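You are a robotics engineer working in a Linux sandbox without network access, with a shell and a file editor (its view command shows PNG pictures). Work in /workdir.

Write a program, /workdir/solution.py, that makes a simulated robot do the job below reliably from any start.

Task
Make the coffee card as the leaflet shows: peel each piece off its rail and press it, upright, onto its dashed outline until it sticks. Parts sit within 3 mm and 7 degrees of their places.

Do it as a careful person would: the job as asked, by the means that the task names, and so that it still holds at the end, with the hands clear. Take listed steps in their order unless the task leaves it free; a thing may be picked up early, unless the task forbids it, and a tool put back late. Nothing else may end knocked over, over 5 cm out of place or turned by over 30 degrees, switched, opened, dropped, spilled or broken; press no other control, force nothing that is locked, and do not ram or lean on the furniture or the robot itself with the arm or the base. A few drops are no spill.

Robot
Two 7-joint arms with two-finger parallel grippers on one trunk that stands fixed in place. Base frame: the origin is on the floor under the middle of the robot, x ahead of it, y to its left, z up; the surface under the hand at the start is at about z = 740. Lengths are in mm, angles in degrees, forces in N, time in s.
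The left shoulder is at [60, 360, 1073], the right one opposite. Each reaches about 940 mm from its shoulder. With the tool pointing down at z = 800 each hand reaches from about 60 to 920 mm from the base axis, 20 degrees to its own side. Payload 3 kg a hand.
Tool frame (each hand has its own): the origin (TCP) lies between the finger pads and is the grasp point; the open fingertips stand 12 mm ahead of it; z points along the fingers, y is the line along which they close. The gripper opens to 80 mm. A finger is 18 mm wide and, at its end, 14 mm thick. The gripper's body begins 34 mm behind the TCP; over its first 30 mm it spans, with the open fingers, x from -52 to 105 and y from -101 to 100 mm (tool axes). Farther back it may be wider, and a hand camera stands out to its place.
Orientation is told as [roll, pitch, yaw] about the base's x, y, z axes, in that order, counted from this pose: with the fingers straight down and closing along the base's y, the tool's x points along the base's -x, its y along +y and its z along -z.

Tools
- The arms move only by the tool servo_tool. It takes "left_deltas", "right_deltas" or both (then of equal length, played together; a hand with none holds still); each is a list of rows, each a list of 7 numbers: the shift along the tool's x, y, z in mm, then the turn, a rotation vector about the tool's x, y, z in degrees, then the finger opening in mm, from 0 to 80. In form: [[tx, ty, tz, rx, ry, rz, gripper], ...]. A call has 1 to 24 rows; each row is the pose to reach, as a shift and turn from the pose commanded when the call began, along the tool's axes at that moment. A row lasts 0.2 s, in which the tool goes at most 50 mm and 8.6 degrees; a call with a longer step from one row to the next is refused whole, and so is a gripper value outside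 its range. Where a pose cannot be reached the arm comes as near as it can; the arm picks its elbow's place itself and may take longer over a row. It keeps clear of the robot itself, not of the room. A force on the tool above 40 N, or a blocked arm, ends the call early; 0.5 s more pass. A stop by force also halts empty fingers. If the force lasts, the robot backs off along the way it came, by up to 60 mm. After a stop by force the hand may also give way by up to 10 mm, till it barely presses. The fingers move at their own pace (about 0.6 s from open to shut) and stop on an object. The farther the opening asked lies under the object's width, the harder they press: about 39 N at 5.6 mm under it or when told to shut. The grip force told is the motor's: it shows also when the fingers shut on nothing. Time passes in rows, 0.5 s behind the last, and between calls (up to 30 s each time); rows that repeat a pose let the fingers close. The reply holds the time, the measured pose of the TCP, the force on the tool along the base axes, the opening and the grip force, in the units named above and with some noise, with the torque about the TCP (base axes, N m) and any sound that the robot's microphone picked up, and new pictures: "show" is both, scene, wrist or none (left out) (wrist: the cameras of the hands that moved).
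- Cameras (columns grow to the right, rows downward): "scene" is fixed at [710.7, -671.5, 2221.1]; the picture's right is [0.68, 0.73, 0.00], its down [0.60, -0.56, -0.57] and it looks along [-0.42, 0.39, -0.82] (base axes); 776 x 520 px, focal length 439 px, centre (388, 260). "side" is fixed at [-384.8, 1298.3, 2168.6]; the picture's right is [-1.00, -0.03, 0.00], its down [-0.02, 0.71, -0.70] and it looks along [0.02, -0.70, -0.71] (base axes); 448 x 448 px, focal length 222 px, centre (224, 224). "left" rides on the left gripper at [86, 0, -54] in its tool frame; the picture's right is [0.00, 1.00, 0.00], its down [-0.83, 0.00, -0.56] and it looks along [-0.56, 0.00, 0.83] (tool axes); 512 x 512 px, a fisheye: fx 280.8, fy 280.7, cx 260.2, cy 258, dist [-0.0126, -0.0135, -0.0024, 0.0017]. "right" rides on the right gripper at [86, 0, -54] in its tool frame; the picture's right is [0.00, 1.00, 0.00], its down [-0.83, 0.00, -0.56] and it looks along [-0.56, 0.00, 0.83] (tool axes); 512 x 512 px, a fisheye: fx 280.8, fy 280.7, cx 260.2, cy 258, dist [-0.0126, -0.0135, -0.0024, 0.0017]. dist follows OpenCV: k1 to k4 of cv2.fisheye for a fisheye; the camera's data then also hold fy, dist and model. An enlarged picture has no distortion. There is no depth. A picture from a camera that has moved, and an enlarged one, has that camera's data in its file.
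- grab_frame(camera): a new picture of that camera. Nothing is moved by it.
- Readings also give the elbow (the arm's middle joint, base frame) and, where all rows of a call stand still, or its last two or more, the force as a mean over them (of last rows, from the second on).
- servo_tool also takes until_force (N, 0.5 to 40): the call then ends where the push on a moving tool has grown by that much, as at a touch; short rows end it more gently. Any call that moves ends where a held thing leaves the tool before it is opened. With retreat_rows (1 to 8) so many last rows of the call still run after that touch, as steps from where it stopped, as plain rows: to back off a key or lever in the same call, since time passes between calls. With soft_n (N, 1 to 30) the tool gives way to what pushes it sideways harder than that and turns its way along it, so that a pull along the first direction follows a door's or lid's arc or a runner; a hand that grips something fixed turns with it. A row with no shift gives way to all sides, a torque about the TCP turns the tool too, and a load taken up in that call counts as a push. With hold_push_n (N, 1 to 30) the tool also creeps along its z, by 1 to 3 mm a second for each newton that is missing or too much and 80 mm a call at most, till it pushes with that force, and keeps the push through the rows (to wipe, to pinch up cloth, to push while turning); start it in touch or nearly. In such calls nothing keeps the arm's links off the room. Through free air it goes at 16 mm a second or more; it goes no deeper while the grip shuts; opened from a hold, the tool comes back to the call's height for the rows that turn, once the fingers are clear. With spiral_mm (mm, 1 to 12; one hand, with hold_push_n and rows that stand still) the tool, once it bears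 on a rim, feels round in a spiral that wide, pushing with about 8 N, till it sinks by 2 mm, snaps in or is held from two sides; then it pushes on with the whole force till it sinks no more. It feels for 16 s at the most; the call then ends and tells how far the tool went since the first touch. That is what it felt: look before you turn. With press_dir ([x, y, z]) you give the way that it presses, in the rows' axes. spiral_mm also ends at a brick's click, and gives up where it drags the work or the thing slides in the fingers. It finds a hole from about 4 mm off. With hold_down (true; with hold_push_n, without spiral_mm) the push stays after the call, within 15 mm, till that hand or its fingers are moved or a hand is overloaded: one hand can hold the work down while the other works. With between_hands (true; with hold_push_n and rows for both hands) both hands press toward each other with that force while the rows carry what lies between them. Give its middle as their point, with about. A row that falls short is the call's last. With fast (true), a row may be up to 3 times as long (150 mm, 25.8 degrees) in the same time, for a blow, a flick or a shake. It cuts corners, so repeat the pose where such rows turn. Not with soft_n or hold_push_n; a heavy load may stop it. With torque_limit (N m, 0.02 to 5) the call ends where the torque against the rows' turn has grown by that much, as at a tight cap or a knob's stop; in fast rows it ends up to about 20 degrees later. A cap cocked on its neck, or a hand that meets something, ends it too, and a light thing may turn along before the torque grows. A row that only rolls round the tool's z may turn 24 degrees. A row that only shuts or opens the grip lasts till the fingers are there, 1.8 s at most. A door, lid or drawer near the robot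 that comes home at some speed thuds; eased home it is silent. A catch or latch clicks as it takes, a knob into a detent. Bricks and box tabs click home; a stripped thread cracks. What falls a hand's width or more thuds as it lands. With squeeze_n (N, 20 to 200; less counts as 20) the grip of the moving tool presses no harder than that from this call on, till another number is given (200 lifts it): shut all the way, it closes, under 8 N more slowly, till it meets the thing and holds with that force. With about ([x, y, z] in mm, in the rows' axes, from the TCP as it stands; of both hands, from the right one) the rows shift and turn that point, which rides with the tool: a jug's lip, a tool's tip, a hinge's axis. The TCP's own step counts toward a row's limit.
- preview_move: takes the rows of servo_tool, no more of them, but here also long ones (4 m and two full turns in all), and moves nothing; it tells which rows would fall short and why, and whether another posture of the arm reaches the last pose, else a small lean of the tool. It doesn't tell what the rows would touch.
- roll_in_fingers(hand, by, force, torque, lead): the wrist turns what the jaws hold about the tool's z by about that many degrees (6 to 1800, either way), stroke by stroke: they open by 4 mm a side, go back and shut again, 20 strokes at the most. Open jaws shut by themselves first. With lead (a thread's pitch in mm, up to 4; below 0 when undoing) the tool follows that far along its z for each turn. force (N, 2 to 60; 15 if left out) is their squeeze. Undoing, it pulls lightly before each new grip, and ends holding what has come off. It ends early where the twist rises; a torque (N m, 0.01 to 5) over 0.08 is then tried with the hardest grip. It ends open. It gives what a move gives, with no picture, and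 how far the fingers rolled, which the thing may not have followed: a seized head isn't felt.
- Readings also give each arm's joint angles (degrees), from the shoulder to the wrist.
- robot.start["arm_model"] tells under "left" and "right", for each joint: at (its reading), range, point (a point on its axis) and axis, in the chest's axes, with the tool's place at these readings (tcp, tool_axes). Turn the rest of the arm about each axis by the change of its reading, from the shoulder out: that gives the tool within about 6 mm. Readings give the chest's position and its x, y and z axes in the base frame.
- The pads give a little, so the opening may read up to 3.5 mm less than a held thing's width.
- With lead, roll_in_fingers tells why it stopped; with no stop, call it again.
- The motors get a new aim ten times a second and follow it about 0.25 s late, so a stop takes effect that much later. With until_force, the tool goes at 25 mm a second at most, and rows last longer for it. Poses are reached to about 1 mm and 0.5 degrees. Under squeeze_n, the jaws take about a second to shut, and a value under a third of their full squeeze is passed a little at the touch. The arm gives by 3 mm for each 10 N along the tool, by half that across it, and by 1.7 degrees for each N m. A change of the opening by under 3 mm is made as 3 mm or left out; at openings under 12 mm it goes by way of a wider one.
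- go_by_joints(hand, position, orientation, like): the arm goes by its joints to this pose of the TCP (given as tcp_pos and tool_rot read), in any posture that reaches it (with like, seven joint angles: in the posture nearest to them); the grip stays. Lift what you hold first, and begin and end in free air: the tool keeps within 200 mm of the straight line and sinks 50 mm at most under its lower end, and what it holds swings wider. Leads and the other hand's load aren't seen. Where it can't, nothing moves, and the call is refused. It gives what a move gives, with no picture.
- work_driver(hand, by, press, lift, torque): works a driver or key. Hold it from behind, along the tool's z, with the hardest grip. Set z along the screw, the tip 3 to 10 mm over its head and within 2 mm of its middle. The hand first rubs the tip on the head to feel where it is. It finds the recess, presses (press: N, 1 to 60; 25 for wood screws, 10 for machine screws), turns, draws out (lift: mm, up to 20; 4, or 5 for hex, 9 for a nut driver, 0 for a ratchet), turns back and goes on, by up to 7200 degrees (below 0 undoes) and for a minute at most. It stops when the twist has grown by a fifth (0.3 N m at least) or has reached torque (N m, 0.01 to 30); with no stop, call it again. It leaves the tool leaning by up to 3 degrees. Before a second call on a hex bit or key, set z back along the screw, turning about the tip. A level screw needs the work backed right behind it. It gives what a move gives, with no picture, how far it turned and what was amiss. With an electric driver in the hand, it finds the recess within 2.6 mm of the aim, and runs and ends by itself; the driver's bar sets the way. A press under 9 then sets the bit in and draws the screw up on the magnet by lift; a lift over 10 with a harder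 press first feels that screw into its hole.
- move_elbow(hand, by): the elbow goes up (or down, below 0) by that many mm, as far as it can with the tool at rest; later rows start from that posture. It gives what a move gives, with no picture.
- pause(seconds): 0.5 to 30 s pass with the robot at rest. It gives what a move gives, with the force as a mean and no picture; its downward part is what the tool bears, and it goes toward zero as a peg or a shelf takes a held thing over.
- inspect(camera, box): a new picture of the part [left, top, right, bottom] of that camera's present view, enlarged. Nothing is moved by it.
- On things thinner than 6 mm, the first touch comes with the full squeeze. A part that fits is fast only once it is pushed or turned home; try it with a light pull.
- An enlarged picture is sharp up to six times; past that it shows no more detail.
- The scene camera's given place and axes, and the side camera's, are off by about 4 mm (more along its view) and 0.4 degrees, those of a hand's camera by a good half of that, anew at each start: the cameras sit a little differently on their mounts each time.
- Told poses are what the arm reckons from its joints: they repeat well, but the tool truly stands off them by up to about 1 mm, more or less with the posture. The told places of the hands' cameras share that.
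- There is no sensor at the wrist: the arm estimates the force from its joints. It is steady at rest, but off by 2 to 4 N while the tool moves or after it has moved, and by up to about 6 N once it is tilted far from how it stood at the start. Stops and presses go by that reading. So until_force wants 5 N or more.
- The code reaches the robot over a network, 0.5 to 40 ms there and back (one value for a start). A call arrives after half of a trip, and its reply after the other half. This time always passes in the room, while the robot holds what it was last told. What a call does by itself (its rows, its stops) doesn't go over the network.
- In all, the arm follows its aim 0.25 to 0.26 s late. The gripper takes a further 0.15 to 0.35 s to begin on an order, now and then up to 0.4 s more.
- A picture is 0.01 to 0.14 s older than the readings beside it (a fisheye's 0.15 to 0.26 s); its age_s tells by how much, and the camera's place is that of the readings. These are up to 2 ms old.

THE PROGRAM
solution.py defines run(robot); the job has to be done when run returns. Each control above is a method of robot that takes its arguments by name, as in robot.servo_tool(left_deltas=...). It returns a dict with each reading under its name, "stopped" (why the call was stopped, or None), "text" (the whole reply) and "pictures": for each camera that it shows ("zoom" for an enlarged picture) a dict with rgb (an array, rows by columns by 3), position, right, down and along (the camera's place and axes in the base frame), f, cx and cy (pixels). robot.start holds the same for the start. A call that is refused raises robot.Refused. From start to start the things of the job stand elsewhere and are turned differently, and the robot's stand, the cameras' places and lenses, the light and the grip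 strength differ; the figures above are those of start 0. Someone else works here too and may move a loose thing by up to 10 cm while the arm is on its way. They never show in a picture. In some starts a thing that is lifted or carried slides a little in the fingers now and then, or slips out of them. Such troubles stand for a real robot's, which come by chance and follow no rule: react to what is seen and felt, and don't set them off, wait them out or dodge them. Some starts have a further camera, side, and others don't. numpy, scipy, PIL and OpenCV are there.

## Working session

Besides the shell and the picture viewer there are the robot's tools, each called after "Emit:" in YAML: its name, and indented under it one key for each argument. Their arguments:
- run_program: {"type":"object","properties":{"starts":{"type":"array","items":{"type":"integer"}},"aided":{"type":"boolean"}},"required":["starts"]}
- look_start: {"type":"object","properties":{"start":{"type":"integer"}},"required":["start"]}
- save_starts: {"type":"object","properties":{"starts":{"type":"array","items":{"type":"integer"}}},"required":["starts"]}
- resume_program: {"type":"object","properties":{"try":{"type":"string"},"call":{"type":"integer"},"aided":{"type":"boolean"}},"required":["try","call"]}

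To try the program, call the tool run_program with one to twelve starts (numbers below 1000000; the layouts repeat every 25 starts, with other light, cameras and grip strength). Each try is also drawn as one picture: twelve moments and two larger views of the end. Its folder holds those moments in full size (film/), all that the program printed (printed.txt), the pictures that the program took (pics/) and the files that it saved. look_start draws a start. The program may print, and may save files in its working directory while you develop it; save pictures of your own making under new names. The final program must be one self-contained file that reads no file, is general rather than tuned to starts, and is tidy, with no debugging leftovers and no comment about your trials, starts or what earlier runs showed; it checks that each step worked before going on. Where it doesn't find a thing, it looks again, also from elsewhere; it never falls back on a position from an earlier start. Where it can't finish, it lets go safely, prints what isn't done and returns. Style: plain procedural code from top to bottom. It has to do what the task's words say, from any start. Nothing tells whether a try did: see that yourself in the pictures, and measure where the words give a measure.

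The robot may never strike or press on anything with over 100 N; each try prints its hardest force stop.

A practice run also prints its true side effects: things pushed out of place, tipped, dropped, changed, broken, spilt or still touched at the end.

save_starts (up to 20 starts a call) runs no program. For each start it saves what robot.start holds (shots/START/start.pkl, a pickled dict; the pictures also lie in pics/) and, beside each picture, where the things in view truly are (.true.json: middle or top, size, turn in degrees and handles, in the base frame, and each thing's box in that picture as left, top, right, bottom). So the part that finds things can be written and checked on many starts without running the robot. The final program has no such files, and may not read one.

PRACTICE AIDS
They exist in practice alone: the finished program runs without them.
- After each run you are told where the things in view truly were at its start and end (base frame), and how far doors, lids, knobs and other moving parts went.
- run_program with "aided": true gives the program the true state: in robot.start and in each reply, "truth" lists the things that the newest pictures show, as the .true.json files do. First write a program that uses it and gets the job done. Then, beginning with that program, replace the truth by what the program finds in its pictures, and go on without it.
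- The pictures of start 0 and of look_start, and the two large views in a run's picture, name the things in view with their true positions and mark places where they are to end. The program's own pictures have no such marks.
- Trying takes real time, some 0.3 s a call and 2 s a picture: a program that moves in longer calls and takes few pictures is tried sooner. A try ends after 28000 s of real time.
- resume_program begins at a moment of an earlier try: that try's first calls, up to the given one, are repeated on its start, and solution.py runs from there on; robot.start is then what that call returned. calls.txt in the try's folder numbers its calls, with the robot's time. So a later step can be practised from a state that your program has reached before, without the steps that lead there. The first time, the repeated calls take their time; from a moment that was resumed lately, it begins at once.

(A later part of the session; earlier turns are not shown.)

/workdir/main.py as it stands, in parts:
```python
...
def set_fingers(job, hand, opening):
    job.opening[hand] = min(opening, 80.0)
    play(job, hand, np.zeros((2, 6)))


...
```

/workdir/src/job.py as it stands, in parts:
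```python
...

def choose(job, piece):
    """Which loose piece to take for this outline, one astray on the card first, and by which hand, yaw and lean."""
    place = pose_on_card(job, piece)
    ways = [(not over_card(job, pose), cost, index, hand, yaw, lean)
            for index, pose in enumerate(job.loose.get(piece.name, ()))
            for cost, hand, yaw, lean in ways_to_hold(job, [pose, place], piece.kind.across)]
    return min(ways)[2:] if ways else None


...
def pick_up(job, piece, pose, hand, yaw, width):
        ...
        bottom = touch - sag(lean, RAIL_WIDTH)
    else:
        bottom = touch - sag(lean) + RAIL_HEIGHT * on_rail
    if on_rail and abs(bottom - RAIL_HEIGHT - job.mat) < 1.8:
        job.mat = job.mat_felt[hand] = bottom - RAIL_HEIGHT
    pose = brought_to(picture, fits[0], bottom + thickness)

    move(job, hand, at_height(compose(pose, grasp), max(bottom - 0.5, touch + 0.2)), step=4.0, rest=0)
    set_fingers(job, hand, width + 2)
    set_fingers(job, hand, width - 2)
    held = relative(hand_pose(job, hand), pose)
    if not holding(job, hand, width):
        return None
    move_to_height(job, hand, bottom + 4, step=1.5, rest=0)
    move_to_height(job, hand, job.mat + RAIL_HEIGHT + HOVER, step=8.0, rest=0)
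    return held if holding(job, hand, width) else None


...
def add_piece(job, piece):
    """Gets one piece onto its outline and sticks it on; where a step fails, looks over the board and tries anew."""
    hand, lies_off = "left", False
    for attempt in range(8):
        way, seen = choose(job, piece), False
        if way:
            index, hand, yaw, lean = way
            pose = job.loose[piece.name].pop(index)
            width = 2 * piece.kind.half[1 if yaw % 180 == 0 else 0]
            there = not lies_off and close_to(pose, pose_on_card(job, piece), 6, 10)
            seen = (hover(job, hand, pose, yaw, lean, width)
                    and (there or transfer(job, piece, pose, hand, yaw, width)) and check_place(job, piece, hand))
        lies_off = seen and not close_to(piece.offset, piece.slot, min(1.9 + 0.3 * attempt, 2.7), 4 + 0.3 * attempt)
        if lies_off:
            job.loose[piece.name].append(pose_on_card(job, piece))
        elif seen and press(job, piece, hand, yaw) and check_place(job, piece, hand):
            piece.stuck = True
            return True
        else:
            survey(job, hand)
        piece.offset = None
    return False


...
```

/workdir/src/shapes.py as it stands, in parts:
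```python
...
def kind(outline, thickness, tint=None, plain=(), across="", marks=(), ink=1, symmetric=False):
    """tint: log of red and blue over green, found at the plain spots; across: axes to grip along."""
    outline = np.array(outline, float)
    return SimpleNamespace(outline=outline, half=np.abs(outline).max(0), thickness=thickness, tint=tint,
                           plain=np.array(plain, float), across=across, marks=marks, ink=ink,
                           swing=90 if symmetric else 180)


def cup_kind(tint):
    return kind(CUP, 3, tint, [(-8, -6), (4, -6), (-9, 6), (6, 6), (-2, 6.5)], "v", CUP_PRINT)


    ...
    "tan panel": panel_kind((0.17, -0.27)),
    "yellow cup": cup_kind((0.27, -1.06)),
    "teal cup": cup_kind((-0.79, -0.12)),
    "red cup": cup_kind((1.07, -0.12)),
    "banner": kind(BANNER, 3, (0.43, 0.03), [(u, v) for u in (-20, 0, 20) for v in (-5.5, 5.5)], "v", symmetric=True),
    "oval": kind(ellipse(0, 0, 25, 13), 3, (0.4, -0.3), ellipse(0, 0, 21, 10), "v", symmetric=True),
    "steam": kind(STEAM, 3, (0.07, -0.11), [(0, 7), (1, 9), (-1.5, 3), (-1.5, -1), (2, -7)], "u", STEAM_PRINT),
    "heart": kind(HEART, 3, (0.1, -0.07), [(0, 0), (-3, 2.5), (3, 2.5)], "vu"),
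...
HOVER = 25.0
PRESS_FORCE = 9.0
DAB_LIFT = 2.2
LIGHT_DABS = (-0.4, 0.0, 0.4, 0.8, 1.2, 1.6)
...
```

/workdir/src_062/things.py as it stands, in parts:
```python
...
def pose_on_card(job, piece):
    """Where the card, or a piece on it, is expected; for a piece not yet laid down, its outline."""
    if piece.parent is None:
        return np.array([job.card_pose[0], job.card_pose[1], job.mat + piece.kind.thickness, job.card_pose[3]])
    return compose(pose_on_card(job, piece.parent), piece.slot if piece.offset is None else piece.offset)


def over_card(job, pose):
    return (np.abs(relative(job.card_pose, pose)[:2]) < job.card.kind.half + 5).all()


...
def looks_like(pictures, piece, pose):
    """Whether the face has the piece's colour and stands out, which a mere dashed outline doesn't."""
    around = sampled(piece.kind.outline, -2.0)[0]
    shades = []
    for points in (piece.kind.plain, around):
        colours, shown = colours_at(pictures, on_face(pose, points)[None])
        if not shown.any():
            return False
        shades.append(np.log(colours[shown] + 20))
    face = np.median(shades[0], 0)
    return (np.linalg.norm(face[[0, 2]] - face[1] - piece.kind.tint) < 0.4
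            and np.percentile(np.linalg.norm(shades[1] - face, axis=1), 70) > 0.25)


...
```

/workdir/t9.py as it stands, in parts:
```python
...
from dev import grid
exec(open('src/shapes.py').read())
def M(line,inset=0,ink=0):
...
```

```bash
cd /workdir && rm -rf src_066 && cp -r src src_066 && python3 - <<'E'
def sub(f,a,b):
    s=open(f).read(); assert s.count(a)==1,(f,a); open(f,'w').write(s.replace(a,b))
sub('src/shapes.py','cup_kind((0.27, -1.06))','cup_kind((0.25, -1.22))')
sub('src/shapes.py','cup_kind((-0.79, -0.12))','cup_kind((-0.86, -0.11))')
sub('src/shapes.py','cup_kind((1.07, -0.12))','cup_kind((1.1, -0.12))')
sub('src/shapes.py','(0.43, 0.03)','(0.45, 0.04)')
sub('src/shapes.py','(0.4, -0.3)','(0.44, -0.28)')
sub('src/shapes.py','(0.07, -0.11)','(0.08, -0.13)')
sub('src/shapes.py','PRESS_FORCE = 9.0\n','GRIP_FORCE = 12.0\nPRESS_FORCE = 9.0\n')
sub('src/things.py','''    face = np.median(shades[0], 0)
    return (np.linalg.norm(face[[0, 2]] - face[1] - piece.kind.tint) < 0.4
''','''    face, tint = np.median(shades[0], 0), piece.kind.tint
    return (np.linalg.norm(face[[0, 2]] - face[1] - tint) < max(0.4, 0.55 * np.hypot(*tint))
''')
sub('src/job.py','''    set_fingers(job, hand, width + 2)
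    set_fingers(job, hand, width - 2)
''','''    for opening in (width + 2, width - 2, width - 5, width - 8):
        if job.reading[hand + "_grip_force"] < GRIP_FORCE:
            set_fingers(job, hand, opening)
''')
sub('src/job.py','''def choose(job, piece):
    """Which loose piece to take for this outline, one astray on the card first, and by which hand, yaw and lean."""
    place = pose_on_card(job, piece)
    ways = [(not over_card(job, pose), cost, index, hand, yaw, lean)
''','''def choose(job, piece, tried):
    """Which loose piece to take for this outline, and by which hand, yaw and lean.

    One astray on the card comes first; a hand and yaw that were tried three times give way to others.
    """
    place = pose_on_card(job, piece)
    ways = [(not over_card(job, pose), tried.count((hand, yaw)) // 3, cost, index, hand, yaw, lean)
''')
sub('src/job.py','return min(ways)[2:] if ways else None','return min(ways)[3:] if ways else None')
sub('src/job.py','''    hand, lies_off = "left", False
    for attempt in range(8):
        way, seen = choose(job, piece), False
        if way:
            index, hand, yaw, lean = way
''','''    hand, lies_off, tried = "left", False, []
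    for attempt in range(9):
        way, seen = choose(job, piece, tried), False
        if way:
            index, hand, yaw, lean = way
            tried.append((hand, yaw))
''')
E
sh build.sh devtail blowtail
```

```text
(no output)
```

Emit:
run_program:
  starts: [27,31,33,34,35,36]

```text
start 27: the program ran to its end; ended at 1218 s after 1010 calls; force stops 0; side effects: none; picture: runs/068_start27/film.png
truly, at the start (base frame, mm): tan ribbed panel middle [680.0, 285.0, 760.0], turned -90.0 degrees; white lower panel middle [585.0, 285.0, 760.0], turned -90.0 degrees; red cup cutout middle [595.0, -165.0, 761.0], turned -90.0 degrees; steam cutout middle [680.0, -166.0, 761.0], turned -90.0 degrees; teal cup cutout middle [595.0, -220.0, 761.0], turned -90.0 degrees; steam cutout middle [680.0, -221.0, 761.0], turned -90.0 degrees; yellow cup cutout middle [595.0, -110.0, 761.0], turned -90.0 degrees; steam cutout middle [680.0, -111.0, 761.0], turned -90.0 degrees; oval coffee label middle [770.0, 330.0, 761.0], turned -90.0 degrees; pink greeting banner middle [770.0, 240.0, 761.0], turned -90.0 degrees; large brown card middle [680.0, 60.0, 751.0], turned -90.0 degrees; green project board middle [680.0, 60.0, 749.0], turned -90.0 degrees
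truly, at the end (base frame, mm): tan ribbed panel middle [708.0, 21.0, 753.0], turned -90.0 degrees; white lower panel middle [647.0, 21.0, 753.0], turned -90.0 degrees; red cup cutout middle [653.0, 87.0, 755.0], turned -90.0 degrees; steam cutout middle [699.0, -42.0, 755.0], turned -91.0 degrees; small heart cutout middle [652.0, -5.0, 758.0], turned -89.0 degrees; teal cup cutout middle [652.0, -7.0, 755.0], turned -90.0 degrees; steam cutout middle [700.0, -5.0, 755.0], turned -90.0 degrees; small heart cutout middle [653.0, 89.0, 758.0], turned -90.0 degrees; yellow cup cutout middle [652.0, -43.0, 755.0], turned -90.0 degrees; steam cutout middle [700.0, 88.0, 755.0], turned -90.0 degrees; small heart cutout middle [651.0, -42.0, 758.0], turned -90.0 degrees; oval coffee label middle [653.0, 41.0, 755.0], turned -90.0 degrees; pink greeting banner middle [720.0, 41.0, 755.0], turned -89.0 degrees; large brown card middle [678.0, 21.0, 751.0], turned -90.0 degrees; green project board middle [679.0, 20.0, 749.0], turned -90.0 degrees; coffee card leaflet middle [955.0, 133.0, 873.0], turned -92.0 degrees
board [ -0. -39.] slips 0:0.3 1:0.1 2:0.1 3:0.1 4:0.1 5:0.1 6:0.0 7:0.0 8:0.1 9:0.0 10:0.0 11:0.0 12:0.0
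S S

start 31: the program ran to its end; ended at 1303 s after 1051 calls; force stops 0; side effects: none; picture: runs/068_start31/film.png
truly, at the start (base frame, mm): tan ribbed panel middle [680.0, 285.0, 760.0], turned -90.0 degrees; white lower panel middle [585.0, 285.0, 760.0], turned -90.0 degrees; red cup cutout middle [595.0, -165.0, 761.0], turned -90.0 degrees; steam cutout middle [680.0, -166.0, 761.0], turned -90.0 degrees; small heart cutout middle [760.0, -165.0, 761.0], turned -90.0 degrees; teal cup cutout middle [595.0, -220.0, 761.0], turned -90.0 degrees; steam cutout middle [680.0, -221.0, 761.0], turned -90.0 degrees; small heart cutout middle [760.0, -220.0, 761.0], turned -90.0 degrees; yellow cup cutout middle [595.0, -110.0, 761.0], turned -90.0 degrees; steam cutout middle [680.0, -111.0, 761.0], turned -90.0 degrees; small heart cutout middle [760.0, -110.0, 761.0], turned -90.0 degrees; oval coffee label middle [770.0, 330.0, 761.0], turned -90.0 degrees; pink greeting banner middle [770.0, 240.0, 761.0], turned -90.0 degrees; large brown card middle [680.0, 60.0, 751.0], turned -90.0 degrees; green project board middle [680.0, 60.0, 749.0], turned -90.0 degrees; coffee card leaflet middle [961.0, 103.0, 873.0], turned -91.0 degrees
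truly, at the end (base frame, mm): tan ribbed panel middle [710.0, 23.0, 753.0], turned -90.0 degrees; white lower panel middle [648.0, 23.0, 753.0], turned -90.0 degrees; red cup cutout middle [655.0, 89.0, 755.0], turned -90.0 degrees; steam cutout middle [700.0, -41.0, 755.0], turned -90.0 degrees; small heart cutout middle [653.0, -4.0, 758.0], turned -89.0 degrees; teal cup cutout middle [653.0, -5.0, 755.0], turned -90.0 degrees; steam cutout middle [700.0, -3.0, 755.0], turned -90.0 degrees; small heart cutout middle [655.0, 90.0, 758.0], turned -91.0 degrees; yellow cup cutout middle [653.0, -43.0, 755.0], turned -90.0 degrees; steam cutout middle [702.0, 89.0, 755.0], turned -90.0 degrees; small heart cutout middle [652.0, -41.0, 758.0], turned -90.0 degrees; oval coffee label middle [653.0, 40.0, 755.0], turned -93.0 degrees; pink greeting banner middle [721.0, 41.0, 755.0], turned -91.0 degrees; large brown card middle [679.0, 23.0, 751.0], turned -90.0 degrees; green project board middle [680.0, 22.0, 749.0], turned -90.0 degrees; coffee card leaflet middle [961.0, 103.0, 873.0], turned -91.0 degrees
board [  0. -37.] slips 0:0.2 1:0.1 2:0.1 3:0.1 4:0.1 5:0.1 6:0.1 7:0.1 8:0.2 9:0.2 10:0.1 11:0.0 12:0.0
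S SLID(-2.6,1.0,1) LINEFAIL S S

start 33: the program ran to its end; ended at 1218 s after 1009 calls; force stops 0; side effects: none; picture: runs/068_start33/film.png
truly, at the start (base frame, mm): tan ribbed panel middle [680.0, 285.0, 760.0], turned -90.0 degrees; white lower panel middle [585.0, 285.0, 760.0], turned -90.0 degrees; red cup cutout middle [595.0, -165.0, 761.0], turned -90.0 degrees; steam cutout middle [680.0, -166.0, 761.0], turned -90.0 degrees; small heart cutout middle [760.0, -165.0, 761.0], turned -90.0 degrees; teal cup cutout middle [595.0, -220.0, 761.0], turned -90.0 degrees; steam cutout middle [680.0, -221.0, 761.0], turned -90.0 degrees; small heart cutout middle [760.0, -220.0, 761.0], turned -90.0 degrees; yellow cup cutout middle [595.0, -110.0, 761.0], turned -90.0 degrees; steam cutout middle [680.0, -111.0, 761.0], turned -90.0 degrees; small heart cutout middle [760.0, -110.0, 761.0], turned -90.0 degrees; oval coffee label middle [770.0, 330.0, 761.0], turned -90.0 degrees; pink greeting banner middle [770.0, 240.0, 761.0], turned -90.0 degrees; large brown card middle [680.0, 60.0, 751.0], turned -90.0 degrees; green project board middle [680.0, 60.0, 749.0], turned -90.0 degrees
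truly, at the end (base frame, mm): tan ribbed panel middle [709.0, 23.0, 753.0], turned -89.0 degrees; white lower panel middle [648.0, 24.0, 753.0], turned -90.0 degrees; red cup cutout middle [653.0, 89.0, 755.0], turned -90.0 degrees; steam cutout middle [701.0, -4.0, 755.0], turned -89.0 degrees; small heart cutout middle [653.0, -39.0, 758.0], turned -90.0 degrees; teal cup cutout middle [653.0, -5.0, 755.0], turned -90.0 degrees; steam cutout middle [701.0, -41.0, 755.0], turned -90.0 degrees; small heart cutout middle [653.0, -3.0, 758.0], turned -90.0 degrees; yellow cup cutout middle [653.0, -41.0, 755.0], turned -90.0 degrees; steam cutout middle [699.0, 90.0, 755.0], turned -89.0 degrees; small heart cutout middle [653.0, 91.0, 758.0], turned -90.0 degrees; oval coffee label middle [653.0, 43.0, 755.0], turned -90.0 degrees; pink greeting banner middle [720.0, 42.0, 755.0], turned -89.0 degrees; large brown card middle [679.0, 23.0, 751.0], turned -90.0 degrees; green project board middle [679.0, 23.0, 749.0], turned -90.0 degrees; coffee card leaflet middle [957.0, 73.0, 873.0], turned -89.0 degrees
board [ -1. -38.] slips 0:0.1 1:0.2 2:0.2 3:0.2 4:0.2 5:0.2 6:0.1 7:0.1 8:0.1 9:0.1 10:0.0 11:0.0 12:0.0
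S S

start 34: the program ran to its end; ended at 457 s after 269 calls; force stops 0; side effects: none; picture: runs/068_start34/film.png
truly, at the start (base frame, mm): tan ribbed panel middle [680.0, 335.0, 760.0], turned -90.0 degrees; white lower panel middle [585.0, 335.0, 760.0], turned -90.0 degrees; red cup cutout middle [595.0, -115.0, 761.0], turned -90.0 degrees; steam cutout middle [680.0, -116.0, 761.0], turned -90.0 degrees; teal cup cutout middle [595.0, -170.0, 761.0], turned -90.0 degrees; steam cutout middle [680.0, -171.0, 761.0], turned -90.0 degrees; small heart cutout middle [760.0, -170.0, 761.0], turned -90.0 degrees; yellow cup cutout middle [595.0, -60.0, 761.0], turned -90.0 degrees; steam cutout middle [680.0, -61.0, 761.0], turned -90.0 degrees; oval coffee label middle [770.0, 380.0, 761.0], turned -90.0 degrees; pink greeting banner middle [770.0, 290.0, 761.0], turned -90.0 degrees; large brown card middle [680.0, 110.0, 751.0], turned -90.0 degrees; green project board middle [680.0, 110.0, 749.0], turned -90.0 degrees
truly, at the end (base frame, mm): tan ribbed panel middle [695.0, 103.0, 754.0], turned -91.0 degrees; white lower panel middle [658.0, 75.0, 753.0], turned -92.0 degrees; red cup cutout middle [597.0, -153.0, 761.0], turned -90.0 degrees; steam cutout middle [681.0, -153.0, 761.0], turned -90.0 degrees; small heart cutout middle [761.0, -152.0, 761.0], turned -90.0 degrees; teal cup cutout middle [597.0, -208.0, 761.0], turned -90.0 degrees; steam cutout middle [681.0, -208.0, 761.0], turned -90.0 degrees; small heart cutout middle [762.0, -207.0, 761.0], turned -90.0 degrees; yellow cup cutout middle [596.0, -98.0, 761.0], turned -90.0 degrees; steam cutout middle [681.0, -98.0, 761.0], turned -90.0 degrees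; small heart cutout middle [761.0, -97.0, 761.0], turned -90.0 degrees; oval coffee label middle [770.0, 343.0, 761.0], turned -90.0 degrees; pink greeting banner middle [770.0, 253.0, 761.0], turned -90.0 degrees; large brown card middle [681.0, 73.0, 751.0], turned -90.0 degrees; green project board middle [681.0, 72.0, 749.0], turned -90.0 degrees; coffee card leaflet middle [960.0, 156.0, 873.0], turned -94.0 degrees
Not done: the tan panel isn't stuck on the card.
Not done: the yellow cup isn't stuck on the white panel.
Not done: the teal cup isn't stuck on the white panel.
Not done: the red cup isn't stuck on the white panel.
Not done: the banner isn't stuck on the tan panel.
Not done: the oval isn't stuck on the white panel.
Not done: the steam isn't stuck on the tan panel.
Not done: the steam isn't stuck on the tan panel.
Not done: the steam isn't stuck on the tan panel.
Not done: the heart isn't stuck on the red cup.
Not done: the heart isn't stuck on the teal cup.
Not done: the heart isn't stuck on the yellow cup.
board [  1. -36.] slips 0:0.2
S LINEFAIL S PICKFAIL S PICKFAIL S! tan panel NONE S PICKFAIL S! tan panel NONE S! tan panel NONE S! tan panel NONE S! tan panel NONE S! S

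start 35: the program ran to its end; ended at 1219 s after 1008 calls; force stops 0; side effects: none; picture: runs/068_start35/film.png
truly, at the start (base frame, mm): tan ribbed panel middle [680.0, 335.0, 760.0], turned -90.0 degrees; white lower panel middle [585.0, 335.0, 760.0], turned -90.0 degrees; red cup cutout middle [595.0, -115.0, 761.0], turned -90.0 degrees; steam cutout middle [680.0, -116.0, 761.0], turned -90.0 degrees; small heart cutout middle [760.0, -115.0, 761.0], turned -90.0 degrees; teal cup cutout middle [595.0, -170.0, 761.0], turned -90.0 degrees; steam cutout middle [680.0, -171.0, 761.0], turned -90.0 degrees; small heart cutout middle [760.0, -170.0, 761.0], turned -90.0 degrees; yellow cup cutout middle [595.0, -60.0, 761.0], turned -90.0 degrees; steam cutout middle [680.0, -61.0, 761.0], turned -90.0 degrees; small heart cutout middle [760.0, -60.0, 761.0], turned -90.0 degrees; oval coffee label middle [770.0, 380.0, 761.0], turned -90.0 degrees; pink greeting banner middle [770.0, 290.0, 761.0], turned -90.0 degrees; large brown card middle [680.0, 110.0, 751.0], turned -90.0 degrees; green project board middle [680.0, 110.0, 749.0], turned -90.0 degrees
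truly, at the end (base frame, mm): tan ribbed panel middle [713.0, 74.0, 753.0], turned -90.0 degrees; white lower panel middle [652.0, 75.0, 753.0], turned -90.0 degrees; red cup cutout middle [657.0, 140.0, 755.0], turned -90.0 degrees; steam cutout middle [704.0, 48.0, 755.0], turned -91.0 degrees; small heart cutout middle [657.0, 12.0, 758.0], turned -90.0 degrees; teal cup cutout middle [657.0, 47.0, 755.0], turned -90.0 degrees; steam cutout middle [705.0, 11.0, 755.0], turned -91.0 degrees; small heart cutout middle [656.0, 48.0, 758.0], turned -89.0 degrees; yellow cup cutout middle [657.0, 10.0, 755.0], turned -90.0 degrees; steam cutout middle [703.0, 141.0, 755.0], turned -90.0 degrees; small heart cutout middle [657.0, 142.0, 758.0], turned -90.0 degrees; oval coffee label middle [657.0, 92.0, 755.0], turned -90.0 degrees; pink greeting banner middle [725.0, 94.0, 755.0], turned -89.0 degrees; large brown card middle [682.0, 74.0, 751.0], turned -90.0 degrees; green project board middle [683.0, 75.0, 749.0], turned -90.0 degrees; coffee card leaflet middle [960.0, 97.0, 873.0], turned -90.0 degrees
board [  2. -36.] slips 0:0.2 1:0.0 2:0.1 3:0.0 4:0.1 5:0.0 6:0.1 7:0.1 8:0.0 9:0.1 10:0.0 11:0.0 12:0.0
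S SLID(-0.4,1.6,-13) S

start 36: the program ran to its end; ended at 562 s after 314 calls; force stops 0; side effects: none; picture: runs/068_start36/film.png
truly, at the start (base frame, mm): tan ribbed panel middle [680.0, 235.0, 760.0], turned -90.0 degrees; white lower panel middle [585.0, 235.0, 760.0], turned -90.0 degrees; red cup cutout middle [595.0, -215.0, 761.0], turned -90.0 degrees; steam cutout middle [680.0, -216.0, 761.0], turned -90.0 degrees; small heart cutout middle [760.0, -215.0, 761.0], turned -90.0 degrees; teal cup cutout middle [595.0, -270.0, 761.0], turned -90.0 degrees; steam cutout middle [680.0, -271.0, 761.0], turned -90.0 degrees; small heart cutout middle [760.0, -270.0, 761.0], turned -90.0 degrees; yellow cup cutout middle [595.0, -160.0, 761.0], turned -90.0 degrees; steam cutout middle [680.0, -161.0, 761.0], turned -90.0 degrees; small heart cutout middle [760.0, -160.0, 761.0], turned -90.0 degrees; oval coffee label middle [770.0, 280.0, 761.0], turned -90.0 degrees; pink greeting banner middle [770.0, 190.0, 761.0], turned -90.0 degrees; large brown card middle [680.0, 10.0, 751.0], turned -90.0 degrees; green project board middle [680.0, 10.0, 749.0], turned -90.0 degrees; coffee card leaflet middle [953.0, 36.0, 873.0], turned -88.0 degrees
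truly, at the end (base frame, mm): tan ribbed panel middle [709.0, -23.0, 753.0], turned -88.0 degrees; white lower panel middle [651.0, -28.0, 753.0], turned -90.0 degrees; red cup cutout middle [597.0, -254.0, 761.0], turned -90.0 degrees; steam cutout middle [682.0, -254.0, 761.0], turned -90.0 degrees; small heart cutout middle [762.0, -253.0, 761.0], turned -90.0 degrees; teal cup cutout middle [598.0, -309.0, 761.0], turned -90.0 degrees; steam cutout middle [682.0, -309.0, 761.0], turned -90.0 degrees; small heart cutout middle [763.0, -308.0, 761.0], turned -90.0 degrees; yellow cup cutout middle [597.0, -199.0, 761.0], turned -90.0 degrees; steam cutout middle [682.0, -199.0, 761.0], turned -90.0 degrees; small heart cutout middle [762.0, -198.0, 761.0], turned -90.0 degrees; oval coffee label middle [770.0, 242.0, 761.0], turned -90.0 degrees; pink greeting banner middle [770.0, 152.0, 761.0], turned -90.0 degrees; large brown card middle [682.0, -28.0, 751.0], turned -90.0 degrees; green project board middle [681.0, -28.0, 749.0], turned -90.0 degrees; coffee card leaflet middle [953.0, 36.0, 873.0], turned -88.0 degrees
Not done: the tan panel isn't stuck on the card.
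Not done: the yellow cup isn't stuck on the white panel.
Not done: the teal cup isn't stuck on the white panel.
Not done: the red cup isn't stuck on the white panel.
Not done: the banner isn't stuck on the tan panel.
Not done: the oval isn't stuck on the white panel.
Not done: the steam isn't stuck on the tan panel.
Not done: the steam isn't stuck on the tan panel.
Not done: the steam isn't stuck on the tan panel.
Not done: the heart isn't stuck on the red cup.
Not done: the heart isn't stuck on the teal cup.
Not done: the heart isn't stuck on the yellow cup.
board [ -0. -38.] slips 0:0.6
S LINEFAIL S PICKFAIL S PICKFAIL S PICKFAIL S PICKFAIL S PICKFAIL S PICKFAIL S PICKFAIL S S
```

```bash
cd /workdir && for s in 34 36; do echo == $s; cat runs/068_start$s/sum.txt; awk '/^tan panel/{c++} c>=1' runs/068_start$s/log.txt | grep -v -E "fit (oval|red|teal|yellow|steam|heart|banner)" | head -90 | cut -c1-200; done
```

```text
== 34
S 
white panel l/0/0 -0.0,0.5,-0.0 P -0.3,0.5,-0.1 
tan panel l/0/0 LINEFAIL S 
tan panel l/0/0 PICKFAIL S 
tan panel l/0/0 PICKFAIL S! 
tan panel NONE S 
tan panel r/180/5 PICKFAIL S! 
tan panel NONE S! 
tan panel NONE S! 
tan panel NONE S! 
tan panel NONE S! -2.2,7.7,-2.2 S -2.0,7.6,-2.2
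tan panel l/0/0
 166.0          l 9 [677.3, 332.8, 784.3, -90.1] err [-0.1, -0.4, 0.2, -0.1] F [-0.6, 1.7, 0.5] gap 62.0 0.2  
 166.0   pick_up ...
 166.0     fit tan panel pic 13 [0.9] [677.77, 333.9, 761.38, -89.78] dz 3.28 guess [677.43, 333.17, 758.1, -89.95] t 1.8
 168.8          l 2 [678.1, 333.2, 771.4, -89.6] err [0.3, -0.5, 0.3, 0.2] F [-0.1, 2.2, -1.0] gap 62.0 0.1  
 169.7          l 2 [677.7, 333.0, 763.2, -89.6] err [-0.2, -0.6, 0.1, 0.2] F [0.5, 1.7, -0.3] gap 62.0 0.2  
 173.0          l 16 [677.8, 333.8, 751.0, -89.6] err [-0.0, 0.4, 5.9, 0.2] F [0.9, 0.3, 0.6] gap 62.0 0.0 stopped in row 14 (left hand): TOUCH 
 173.9          l 2 [678.0, 333.8, 758.2, -89.6] err [0.2, 0.2, -0.3, 0.2] F [0.1, -0.3, -0.7] gap 62.0 0.0  
 174.8          l 2 [678.0, 333.8, 758.2, -89.6] err [0.2, 0.2, -0.3, 0.2] F [0.3, -0.4, -0.6] gap 58.0 0.2  
 176.3          l 2 [678.2, 333.9, 758.3, -89.6] err [0.4, 0.3, -0.2, 0.2] F [0.0, -0.2, 0.0] gap 55.2 18.3  
 177.6          l 4 [678.0, 333.6, 762.9, -89.6] err [0.1, -0.0, -0.1, 0.2] F [-1.1, 1.5, -0.3] gap 55.2 17.9  
 178.7          l 3 [678.0, 333.9, 783.7, -89.6] err [0.1, 0.3, -0.3, 0.2] F [-0.2, 0.1, -1.8] gap 55.2 17.9  
 178.7   pick_up => [0.32, -0.39, 2.7, -0.18] mat 751.0 
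 178.7   line_up ...
 181.0          l 12 [676.9, 109.2, 779.7, -89.5] err [-0.7, 0.1, 0.1, 0.0] F [-1.9, 0.7, -2.5] gap 54.6 0.1 stopped in row 10 (left hand): the held thing left the tool 
 181.0   line_up => None LINEFAIL
 182.1          l 2 [677.3, 109.3, 779.8, -89.6] err [-0.4, 0.2, 0.2, -0.1] F [-1.1, 2.5, -1.4] gap 62.6 0.0  
 183.2          l 3 [677.5, 109.2, 784.1, -89.6] err [0.5, 0.0, 0.1, -0.1] F [1.1, 0.2, 0.1] gap 62.6 0.1  
 183.2   survey ...
 186.7          l 15 [656.3, 107.4, 1060.5, 0.1] err [-0.6, 0.1, -0.5, 0.1] F [-1.2, 2.0, -1.3] gap 62.6 0.1  
 186.7     fit card pic 20 [0.58, 0.35] [675.98, 108.35, 752.05, -89.67] dz 0.05 guess [674.42, 107.43, 752.0, -90.0] t 1.0
 186.7     fit card pic 20 [0.58, 0.35] [675.99, 108.35, 752.04, -89.67] dz 0.04 guess [674.42, 107.43, 752.0, -90.0] t 6.2
 186.7     fit tan panel pic 20 [0.64, 0.44, 0.43, 0.42, 0.41, 0.4, 0.38] [675.23, 130.89, 757.5, -89.61] dz -3.5 guess [674.42, 107.43, 761.0, -90.0] t 3.1
 186.7     fit tan panel pic 20 [0.75, 0.49, 0.46, 0.45, 0.42, 0.41, 0.35] [676.17, 131.03, 754.56, -89.61] dz -6.44 guess [674.42, 107.43, 761.0, -90.0] t 18.0
 186.7   survey => True S [674.42, 107.43, 751.0, -90.0] {'yellow cup': 1, 'teal cup': 1, 'steam': 3, 'tan panel': 1, 'oval': 1, 'heart': 3, 'red cup': 1, 'banner': 1}
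 186.7   choose ...
 186.7   choose => 
tan panel l/0/0
 220.5          l 15 [674.4, 130.6, 784.2, -89.6] err [0.1, 0.0, 0.2, 0.0] F [0.9, -0.1, -0.2] gap 62.6 0.1  
 220.5   pick_up ...
 220.5     fit tan panel pic 21 [0.53] [676.62, 128.58, 754.78, -89.53] dz -3.22 guess [674.35, 130.55, 758.0, -89.61] t 1.8
 223.2          l 2 [676.8, 129.0, 766.3, -89.6] err [0.3, -0.7, 0.3, -0.1] F [0.3, 0.5, 0.2] gap 62.6 0.0  
 224.1          l 2 [677.0, 128.9, 758.5, -89.6] err [0.4, -0.6, 0.5, -0.1] F [-0.6, 0.8, -0.9] gap 62.6 0.0  
 226.0          l 11 [677.0, 129.3, 754.0, -89.6] err [0.3, -0.1, 9.0, -0.1] F [2.2, 2.1, 0.7] gap 62.6 0.1 stopped in row 7 (left hand): TOUCH 
 226.7          l 1 [677.0, 129.3, 754.1, -89.6] err [0.5, -0.4, -0.1, -0.1] F [2.1, 2.1, 0.4] gap 62.6 0.1  
 227.8          l 2 [676.0, 129.9, 754.1, -89.6] err [-0.5, 0.2, -0.1, -0.1] F [1.9, 2.2, -0.9] gap 58.6 0.1  
 228.9          l 2 [676.0, 129.8, 754.1, -89.6] err [-0.5, 0.1, -0.1, -0.1] F [1.8, 2.2, -1.0] gap 54.6 0.1  
 230.3          l 2 [676.0, 129.9, 754.2, -89.6] err [-0.5, 0.2, 0.0, -0.1] F [2.0, 2.4, -0.5] gap 50.5 0.1  
 231.2          l 2 [676.1, 129.8, 754.3, -89.6] err [-0.4, 0.1, 0.1, -0.1] F [1.0, 1.3, 0.0] gap 47.4 0.1  
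 231.2   pick_up => None mat 751.0 PICKFAIL
 232.6          l 2 [676.1, 129.8, 754.3, -89.6] err [-0.4, 0.1, 0.1, -0.1] F [1.0, 1.3, -0.6] gap 61.4 0.1  
 234.3          l 6 [676.8, 129.3, 783.4, -89.6] err [0.2, -0.3, -0.6, -0.1] F [0.2, 0.8, -1.2] gap 61.4 0.0  
 234.3   survey ...
 237.8          l 15 [653.6, 107.5, 1061.0, -0.1] err [-0.9, 0.1, 0.0, -0.1] F [0.8, -0.3, 0.1] gap 61.4 0.0  
 237.8     fit card pic 28 [0.57, 0.35] [678.2, 108.16, 751.26, -89.66] dz -0.74 guess [676.0, 107.92, 752.0, -90.0] t 1.0
 237.8     fit card pic 28 [0.57, 0.35] [678.2, 108.17, 751.27, -89.66] dz -0.73 guess [676.0, 107.92, 752.0, -90.0] t 5.6
 237.8     fit tan panel pic 28 [0.65, 0.45, 0.43, 0.41, 0.41, 0.4, 0.39] [678.3, 130.83, 757.5, -89.63] dz -3.5 guess [676.0, 107.92, 761.0, -90.0] t 3.0
 237.8     fit tan panel pic 28 [0.75, 0.48, 0.46, 0.46, 0.43, 0.42, 0.39] [679.19, 130.93, 754.68, -89.73] dz -6.32 guess [676.0, 107.92, 761.0, -90.0] t 15.0
 237.8   survey => True S [676.0, 107.92, 751.0, -90.0] {'yellow cup': 1, 'teal cup': 1, 'steam': 3, 'tan panel': 1, 'oval': 1, 'heart': 3, 'red cup': 1, 'banner': 1}
 237.8   choose ...
 237.8   choose => 
tan panel l/0/0
 271.5          l 15 [677.7, 130.7, 784.1, -89.8] err [0.4, 0.3, 0.1, -0.1] F [-1.3, 1.4, -1.4] gap 61.4 0.0  
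 271.5   pick_up ...
 271.5     fit tan panel pic 29 [0.62] [679.46, 130.84, 755.34, -89.55] dz -2.66 guess [677.32, 130.47, 758.0, -89.73] t 1.7
 274.2          l 2 [679.6, 131.3, 766.0, -89.9] err [0.2, -0.1, 0.0, -0.4] F [-0.2, 1.2, 0.9] gap 61.4 0.1  
 275.1          l 2 [679.3, 131.6, 758.1, -89.8] err [-0.2, 0.3, 0.1, -0.3] F [1.8, 1.8, -1.3] gap 61.4 0.1  
 276.9          l 11 [679.3, 131.7, 754.0, -89.8] err [-0.1, 0.3, 9.0, -0.3] F [0.5, 0.3, 0.8] gap 61.4 0.1 stopped in row 7 (left hand): TOUCH 
 277.7          l 1 [679.3, 131.7, 754.0, -89.8] err [-0.1, 0.3, -0.2, -0.3] F [0.4, 0.3, 0.6] gap 61.7 0.0  
 278.6          l 2 [679.3, 131.7, 754.1, -89.3] err [-0.1, 0.3, -0.1, 0.2] F [0.8, 0.7, 0.5] gap 57.7 0.1  
 279.5          l 2 [679.3, 131.7, 754.2, -89.3] err [-0.1, 0.3, 0.0, 0.2] F [0.7, 0.5, 0.7] gap 53.6 0.0  
 280.9          l 2 [679.3, 131.7, 754.3, -89.3] err [-0.1, 0.3, 0.1, 0.2] F [0.6, 1.1, -0.6] gap 50.5 0.0  
 282.3          l 2 [679.3, 131.7, 754.4, -89.3] err [-0.1, 0.3, 0.2, 0.2] F [0.4, 0.7, -0.9] gap 47.7 0.0  
 282.3   pick_up => None mat 751.0 PICKFAIL
 283.6          l 2 [679.3, 131.7, 754.4, -89.3] err [-0.1, 0.3, 0.2, 0.2] F [0.3, 0.7, -1.4] gap 61.7 0.0  
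 285.3          l 6 [679.4, 131.9, 783.5, -89.3] err [0.0, 0.5, -0.5, 0.2] F [0.4, 0.9, -1.4] gap 61.7 0.0  
 285.3   survey ...
 288.8          l 15 [655.8, 107.7, 1060.6, -0.1] err [-0.2, -0.2, -0.4, -0.1] F [-0.4, 0.7, 0.8] gap 61.7 0.1  
 288.8     fit card pic 36 [0.48, 0.33] [679.77, 108.13, 749.88, -89.69] dz -2.12 guess [677.24, 107.35, 752.0, -89.75] t 1.0
 288.8     fit card pic 36 [0.44, 0.33] [677.91, 108.5, 752.59, -89.69] dz 0.59 guess [677.24, 107.35, 752.0, -89.75] t 5.8
 288.8   survey => False S! [677.24, 107.35, 751.0, -89.75] {'yellow cup': 1, 'teal cup': 1, 'steam': 3, 'tan panel': 0, 'oval': 1, 'heart': 3, 'red cup': 1, 'banner': 1}
 288.8   choose ...
 288.8   choose => 
tan panel NONE
 288.8   survey ...
 297.1          l 4 [657.1, 106.7, 1060.8, -0.2] err [-0.2, -0.6, -0.2, -0.2] F [0.0, 0.7, -0.1] gap 61.7 0.0  
 297.1     fit card pic 43 [0.46, 0.33] [680.16, 107.52, 747.68, -89.74] dz -4.32 guess [676.47, 107.71, 752.0, -89.74] t 1.0
 297.1     fit card pic 43 [0.49, 0.33] [679.49, 108.26, 750.05, -89.69] dz -1.95 guess [676.47, 107.71, 752.0, -89.74] t 6.4
 297.1     fit tan panel pic 43 [0.64, 0.48, 0.41, 0.41, 0.39, 0.39, 0.38] [681.65, 130.79, 757.5, -89.72] dz -3.5 guess [676.47, 107.71, 761.0, -89.74] t 2.8
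 297.1     fit tan panel pic 43 [0.76, 0.48, 0.46, 0.45, 0.41, 0.41, 0.39] [682.59, 131.12, 754.46, -89.52] dz -6.54 guess [676.47, 107.71, 761.0, -89.74] t 15.7
 297.1   survey => True S [676.47, 107.71, 751.0, -89.74] {'yellow cup': 1, 'teal cup': 1, 'steam': 3, 'tan panel': 1, 'oval': 1, 'heart': 3, 'red cup': 1, 'banner': 1}
 297.1   choose ...
 297.1   choose => 
tan panel r/180/5
 330.4          l 12 [459.9, 480.0, 1000.9, -0.2] err [-0.1, 0.0, -0.1, -0.2] F [0.2, 0.6, 0.1] gap 61.7 0.1  
 335.1          r 21 [679.6, 131.3, 784.0, 90.3] err [-1.1, 0.6, 0.0, -0.2] F [-0.5, -1.7, 0.3] gap 62.0 0.0  
 335.1   pick_up ...
 335.1     fit tan panel pic 44 [0.68] [684.02, 132.18, 755.57, -89.55] dz -2.43 guess [680.65, 130.63, 758.0, -89.52] t 1.9
 338.0          r 2 [683.3, 132.3, 766.6, 90.3] err [-0.7, 0.6, 0.6, -0.1] F [-0.1, -0.1, 1.1] gap 62.0 0.1  
 338.9          r 2 [683.4, 132.1, 758.3, 90.3] err [-0.5, 0.2, -0.4, -0.1] F [-1.0, -1.3, 1.7] gap 62.0 0.0  
== 36
S 
white panel l/0/0 -0.1,0.4,0.1 P -0.1,0.3,0.0 
tan panel l/0/0 LINEFAIL S 
tan panel l/0/0 PICKFAIL S 
tan panel l/0/0 PICKFAIL S 
tan panel r/180/0 PICKFAIL S 
tan panel r/180/0 PICKFAIL S 
tan panel r/180/0 PICKFAIL S 
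tan panel r/0/0 PICKFAIL S 
tan panel r/0/0 PICKFAIL S 
tan panel r/0/0 -1.6,-2.2,1.7 0.0,0.2,0.1 S -0.4,0.5,0.2
tan panel l/0/0
 169.8          l 9 [678.4, 233.9, 784.2, -90.0] err [0.0, 0.1, 0.2, -0.2] F [-0.8, -1.1, 0.7] gap 62.0 0.1  
 169.8   pick_up ...
 169.8     fit tan panel pic 14 [0.83] [679.02, 235.34, 761.26, -89.81] dz 3.26 guess [678.41, 233.81, 758.0, -89.8] t 1.8
 172.5          l 2 [679.4, 234.9, 771.0, -90.0] err [0.3, -0.2, 0.0, -0.2] F [0.5, -0.6, 2.2] gap 62.0 0.0  
 173.4          l 2 [679.7, 234.6, 763.6, -90.0] err [0.6, -0.4, 0.6, -0.2] F [0.8, -1.8, 0.3] gap 62.0 0.1  
 176.6          l 16 [679.3, 234.8, 751.1, -90.0] err [0.1, -0.1, 6.1, -0.2] F [-0.6, -0.1, 1.8] gap 62.0 0.1 stopped in row 14 (left hand): TOUCH 
 177.6          l 2 [679.0, 235.3, 758.8, -90.0] err [0.0, 0.1, 0.2, -0.2] F [0.1, -1.2, 0.8] gap 62.0 0.1  
 178.5          l 2 [679.0, 235.3, 759.0, -90.0] err [0.0, 0.1, 0.4, -0.2] F [0.0, -1.5, 0.3] gap 58.0 0.1  
 179.4          l 2 [679.1, 235.3, 759.0, -90.0] err [0.1, 0.1, 0.4, -0.2] F [0.5, -1.1, 0.1] gap 55.2 20.5  
 180.5          l 3 [679.0, 235.2, 762.5, -90.0] err [0.0, -0.0, -0.6, -0.2] F [1.5, -0.8, -0.5] gap 55.2 20.8  
 181.6          l 3 [678.7, 235.4, 784.1, -89.9] err [-0.3, 0.2, 0.0, -0.1] F [1.8, -0.8, -0.1] gap 55.2 20.2  
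 181.6   pick_up => [0.11, -0.12, 2.1, 0.19] mat 751.1 
 181.6   line_up ...
 184.1          l 12 [677.9, 10.8, 779.8, -90.0] err [-0.7, -0.1, 0.1, 0.1] F [0.9, -0.3, 0.8] gap 50.4 0.0 stopped in row 11 (left hand): the held thing left the tool 
 184.1   line_up => None LINEFAIL
 185.0          l 2 [677.8, 11.0, 779.8, -90.0] err [-0.8, 0.1, 0.1, 0.1] F [1.7, -0.6, 0.3] gap 62.4 0.1  
 186.1          l 3 [678.0, 11.1, 784.2, -90.0] err [0.1, 0.3, 0.1, 0.0] F [1.8, -0.5, -0.3] gap 62.4 0.0  
 186.1   survey ...
 189.6          l 15 [658.0, 8.1, 1061.2, -0.3] err [-0.1, -0.2, 0.1, -0.3] F [0.2, -1.1, -1.0] gap 62.4 0.0  
 189.6     fit card pic 21 [0.56, 0.33] [677.47, 9.71, 752.94, -89.74] dz 0.84 guess [678.06, 8.24, 752.1, -90.0] t 0.9
 189.6     fit card pic 21 [0.56, 0.33] [677.44, 9.73, 753.01, -89.71] dz 0.91 guess [678.06, 8.24, 752.1, -90.0] t 6.5
 189.6     fit tan panel pic 21 [0.72, 0.49, 0.47, 0.41, 0.4, 0.39, 0.38] [676.07, 9.96, 757.6, -89.77] dz -3.5 guess [678.06, 8.24, 761.1, -90.0] t 2.9
 189.6   survey => True S [678.06, 8.24, 751.1, -90.0] {'heart': 3, 'steam': 3, 'yellow cup': 1, 'tan panel': 1, 'teal cup': 1, 'banner': 1, 'oval': 1, 'red cup': 1}
 189.6   choose ...
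 189.6   choose => 
tan panel l/0/0
 217.1          l 15 [675.2, 10.3, 784.6, -89.9] err [0.1, 0.4, 0.5, -0.1] F [-1.5, -1.5, -1.9] gap 62.4 0.1  
 217.1   pick_up ...
 217.1     fit tan panel pic 22 [0.67] [677.02, 10.84, 755.34, -89.81] dz -2.76 guess [675.07, 9.93, 758.1, -89.77] t 1.8
 219.8          l 2 [676.9, 11.8, 766.2, -89.9] err [-0.1, 0.3, 0.1, -0.1] F [1.5, -0.3, 0.1] gap 62.4 0.0  
 220.7          l 2 [677.2, 11.7, 758.2, -89.8] err [0.3, 0.1, 0.1, 0.0] F [1.5, -1.5, 1.1] gap 62.4 0.0  
 222.3          l 11 [677.1, 11.6, 753.7, -89.9] err [0.1, -0.0, 8.6, -0.1] F [0.1, 0.5, 2.4] gap 62.4 0.0 stopped in row 5 (left hand): TOUCH 
 223.0          l 1 [677.1, 11.6, 753.8, -89.9] err [0.1, 0.4, -0.1, -0.1] F [0.0, 0.5, 2.3] gap 62.4 0.1  
 224.3          l 2 [677.1, 11.6, 753.8, -89.8] err [0.1, 0.4, -0.1, 0.0] F [-0.1, 0.4, 2.1] gap 58.4 0.0  
 225.6          l 2 [677.1, 11.6, 753.8, -89.9] err [0.1, 0.4, -0.1, -0.1] F [-0.3, 0.0, 1.6] gap 54.4 0.0  
 226.5          l 2 [677.1, 11.6, 753.9, -89.9] err [0.1, 0.4, -0.0, -0.1] F [-0.8, -0.1, 1.7] gap 51.2 0.1  
 227.9          l 2 [677.1, 11.5, 754.0, -89.9] err [0.1, 0.3, 0.1, -0.1] F [-0.3, -0.3, 1.0] gap 48.4 0.2  
 227.9   pick_up => None mat 751.1 PICKFAIL
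 229.2          l 2 [677.1, 11.6, 754.0, -89.9] err [0.1, 0.4, 0.1, -0.1] F [-0.5, -0.4, 0.3] gap 62.4 0.1  
 231.0          l 6 [677.1, 11.3, 783.6, -89.9] err [0.1, 0.0, -0.5, -0.1] F [-0.8, -0.4, 0.4] gap 62.4 0.1  
 231.0   survey ...
 234.5          l 15 [658.4, 7.8, 1061.2, -0.1] err [0.4, -0.5, 0.1, -0.1] F [0.4, -0.3, 2.4] gap 62.4 0.0  
 234.5     fit card pic 29 [0.6, 0.35] [678.36, 9.99, 752.99, -89.73] dz 0.89 guess [677.57, 7.94, 752.1, -90.0] t 1.0
 234.5     fit card pic 29 [0.6, 0.35] [678.38, 9.99, 752.94, -89.73] dz 0.84 guess [677.57, 7.94, 752.1, -90.0] t 6.7
 234.5     fit tan panel pic 29 [0.73, 0.5, 0.47, 0.42, 0.39, 0.38, 0.37] [681.32, 9.92, 757.6, -90.07] dz -3.5 guess [677.57, 7.94, 761.1, -90.0] t 2.8
 234.5   survey => True S [677.57, 7.94, 751.1, -90.0] {'heart': 3, 'steam': 3, 'yellow cup': 1, 'tan panel': 1, 'teal cup': 1, 'banner': 1, 'oval': 1, 'red cup': 1}
 234.5   choose ...
 234.5   choose => 
tan panel l/0/0
 261.0          l 15 [680.4, 10.0, 784.6, -90.1] err [0.1, 0.1, 0.5, -0.0] F [-0.8, -2.3, 0.3] gap 62.4 0.0  
 261.0   pick_up ...
 261.0     fit tan panel pic 30 [0.71] [682.38, 10.59, 755.55, -90.28] dz -2.55 guess [680.27, 9.89, 758.1, -90.07] t 1.7
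 263.6          l 2 [682.6, 10.6, 766.5, -90.1] err [0.3, -0.5, 0.4, 0.2] F [-0.4, -1.0, 1.3] gap 62.4 0.0  
 264.5          l 2 [682.3, 11.0, 757.7, -90.1] err [-0.1, 0.1, -0.4, 0.2] F [1.3, -1.0, 1.2] gap 62.4 0.0  
 266.4          l 11 [682.4, 11.1, 753.8, -90.1] err [0.0, 0.2, 8.7, 0.2] F [0.5, 0.2, 2.3] gap 62.4 0.0 stopped in row 7 (left hand): TOUCH 
 267.1          l 1 [682.4, 11.1, 753.8, -90.1] err [0.1, 0.3, -0.2, 0.2] F [0.3, 0.2, 2.0] gap 62.4 0.5  
 268.4          l 2 [682.4, 11.1, 753.9, -90.1] err [0.1, 0.3, -0.1, 0.2] F [0.6, 0.1, 1.6] gap 58.4 0.1  
 269.7          l 2 [682.4, 11.1, 753.9, -90.1] err [0.1, 0.3, -0.1, 0.2] F [0.6, 0.2, 1.8] gap 54.4 0.1  
 271.1          l 2 [682.4, 11.1, 754.0, -90.1] err [0.1, 0.3, 0.0, 0.2] F [1.9, 0.4, 0.6] gap 51.2 0.7  
 272.1          l 2 [682.4, 11.1, 754.2, -90.1] err [0.1, 0.3, 0.2, 0.2] F [2.1, 0.3, 0.4] gap 48.4 0.1  
 272.1   pick_up => None mat 751.1 PICKFAIL
 273.4          l 2 [682.4, 11.1, 754.2, -90.1] err [0.1, 0.3, 0.2, 0.2] F [2.1, 0.4, 0.3] gap 62.4 0.1  
 275.1          l 6 [682.3, 11.1, 784.4, -90.1] err [-0.0, 0.2, 0.3, 0.2] F [-0.5, -0.3, -1.0] gap 62.4 0.0  
 275.1   survey ...
 278.6          l 15 [657.7, 8.2, 1061.3, 0.1] err [0.1, 0.3, 0.2, 0.1] F [1.5, -1.5, 1.4] gap 62.4 0.1  
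 278.6     fit card pic 37 [0.58, 0.31] [678.83, 9.86, 752.98, -89.77] dz 0.88 guess [677.63, 8.17, 752.1, -89.65] t 0.9
 278.6     fit card pic 37 [0.58, 0.31] [678.84, 9.85, 752.93, -89.77] dz 0.83 guess [677.63, 8.17, 752.1, -89.65] t 5.9
 278.6     fit tan panel pic 37 [0.72, 0.5, 0.48, 0.42, 0.41, 0.4, 0.39] [684.12, 9.46, 757.6, -89.91] dz -3.5 guess [677.63, 8.17, 761.1, -89.65] t 3.0
 278.6   survey => True S [677.63, 8.17, 751.1, -89.65] {'heart': 3, 'steam': 3, 'yellow cup': 1, 'tan panel': 1, 'teal cup': 1, 'banner': 1, 'oval': 1, 'red cup': 1}
 278.6   choose ...
 278.6   choose => 
tan panel r/180/0
 305.5          l 14 [458.9, 479.8, 1000.8, -0.0] err [-0.8, -0.3, -0.3, -0.0] F [0.1, -2.3, 2.2] gap 62.4 0.0  
 309.6          r 18 [681.5, 10.1, 783.8, 90.1] err [-1.5, 0.6, -0.3, 0.0] F [1.4, 0.9, -0.1] gap 62.0 0.0  
 309.6   pick_up ...
 309.6     fit tan panel pic 38 [0.74] [686.15, 10.65, 755.22, -89.9] dz -2.78 guess [683.04, 9.43, 758.0, -89.91] t 1.8
 312.4          r 2 [685.1, 10.1, 765.9, 90.1] err [-1.0, 0.1, -0.1, -0.0] F [-0.5, 2.9, -0.5] gap 62.0 0.0  
 313.3          r 2 [684.9, 9.9, 757.5, 90.1] err [-0.9, -0.1, -0.5, -0.0] F [1.1, 1.5, 2.6] gap 62.0 0.1  
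 315.2          r 11 [685.1, 10.0, 754.0, 90.1] err [-0.5, -0.0, 9.0, -0.0] F [0.5, 2.2, 1.8] gap 62.0 0.0 stopped in row 7 (right hand): TOUCH 
 315.9          r 1 [685.5, 10.8, 754.5, 90.1] err [-0.6, 0.8, 0.3, -0.0] F [0.8, 0.6, 0.4] gap 62.0 0.0  
 316.8          r 2 [685.5, 10.8, 754.5, 90.1] err [-0.6, 0.8, 0.3, -0.0] F [0.9, 1.1, 0.1] gap 58.0 0.0  
 317.9          r 2 [685.5, 10.8, 754.5, 90.1] err [-0.6, 0.8, 0.3, -0.0] F [1.2, 1.1, 0.4] gap 54.0 0.2  
 318.8          r 2 [685.5, 10.8, 754.5, 90.1] err [-0.6, 0.8, 0.3, -0.0] F [1.2, 0.9, 1.0] gap 51.2 0.0  
 319.7          r 2 [685.6, 10.8, 754.6, 90.1] err [-0.5, 0.8, 0.4, -0.0] F [1.7, 2.0, -1.0] gap 48.0 0.0  
 319.7   pick_up => None mat 751.0 PICKFAIL
 320.8          r 2 [685.6, 10.8, 754.6, 90.1] err [-0.5, 0.8, 0.4, -0.0] F [1.4, 1.5, -0.4] gap 62.0 0.1  
 322.5          r 6 [685.9, 10.9, 784.1, 90.1] err [-0.0, 0.7, 0.1, -0.0] F [1.2, 2.6, -0.5] gap 62.0 0.0  
 322.5   survey ...
 326.0          r 15 [657.5, 8.0, 1061.2, -0.0] err [-0.1, -0.1, 0.2, -0.0] F [0.5, 2.0, -0.8] gap 62.0 0.1  
```

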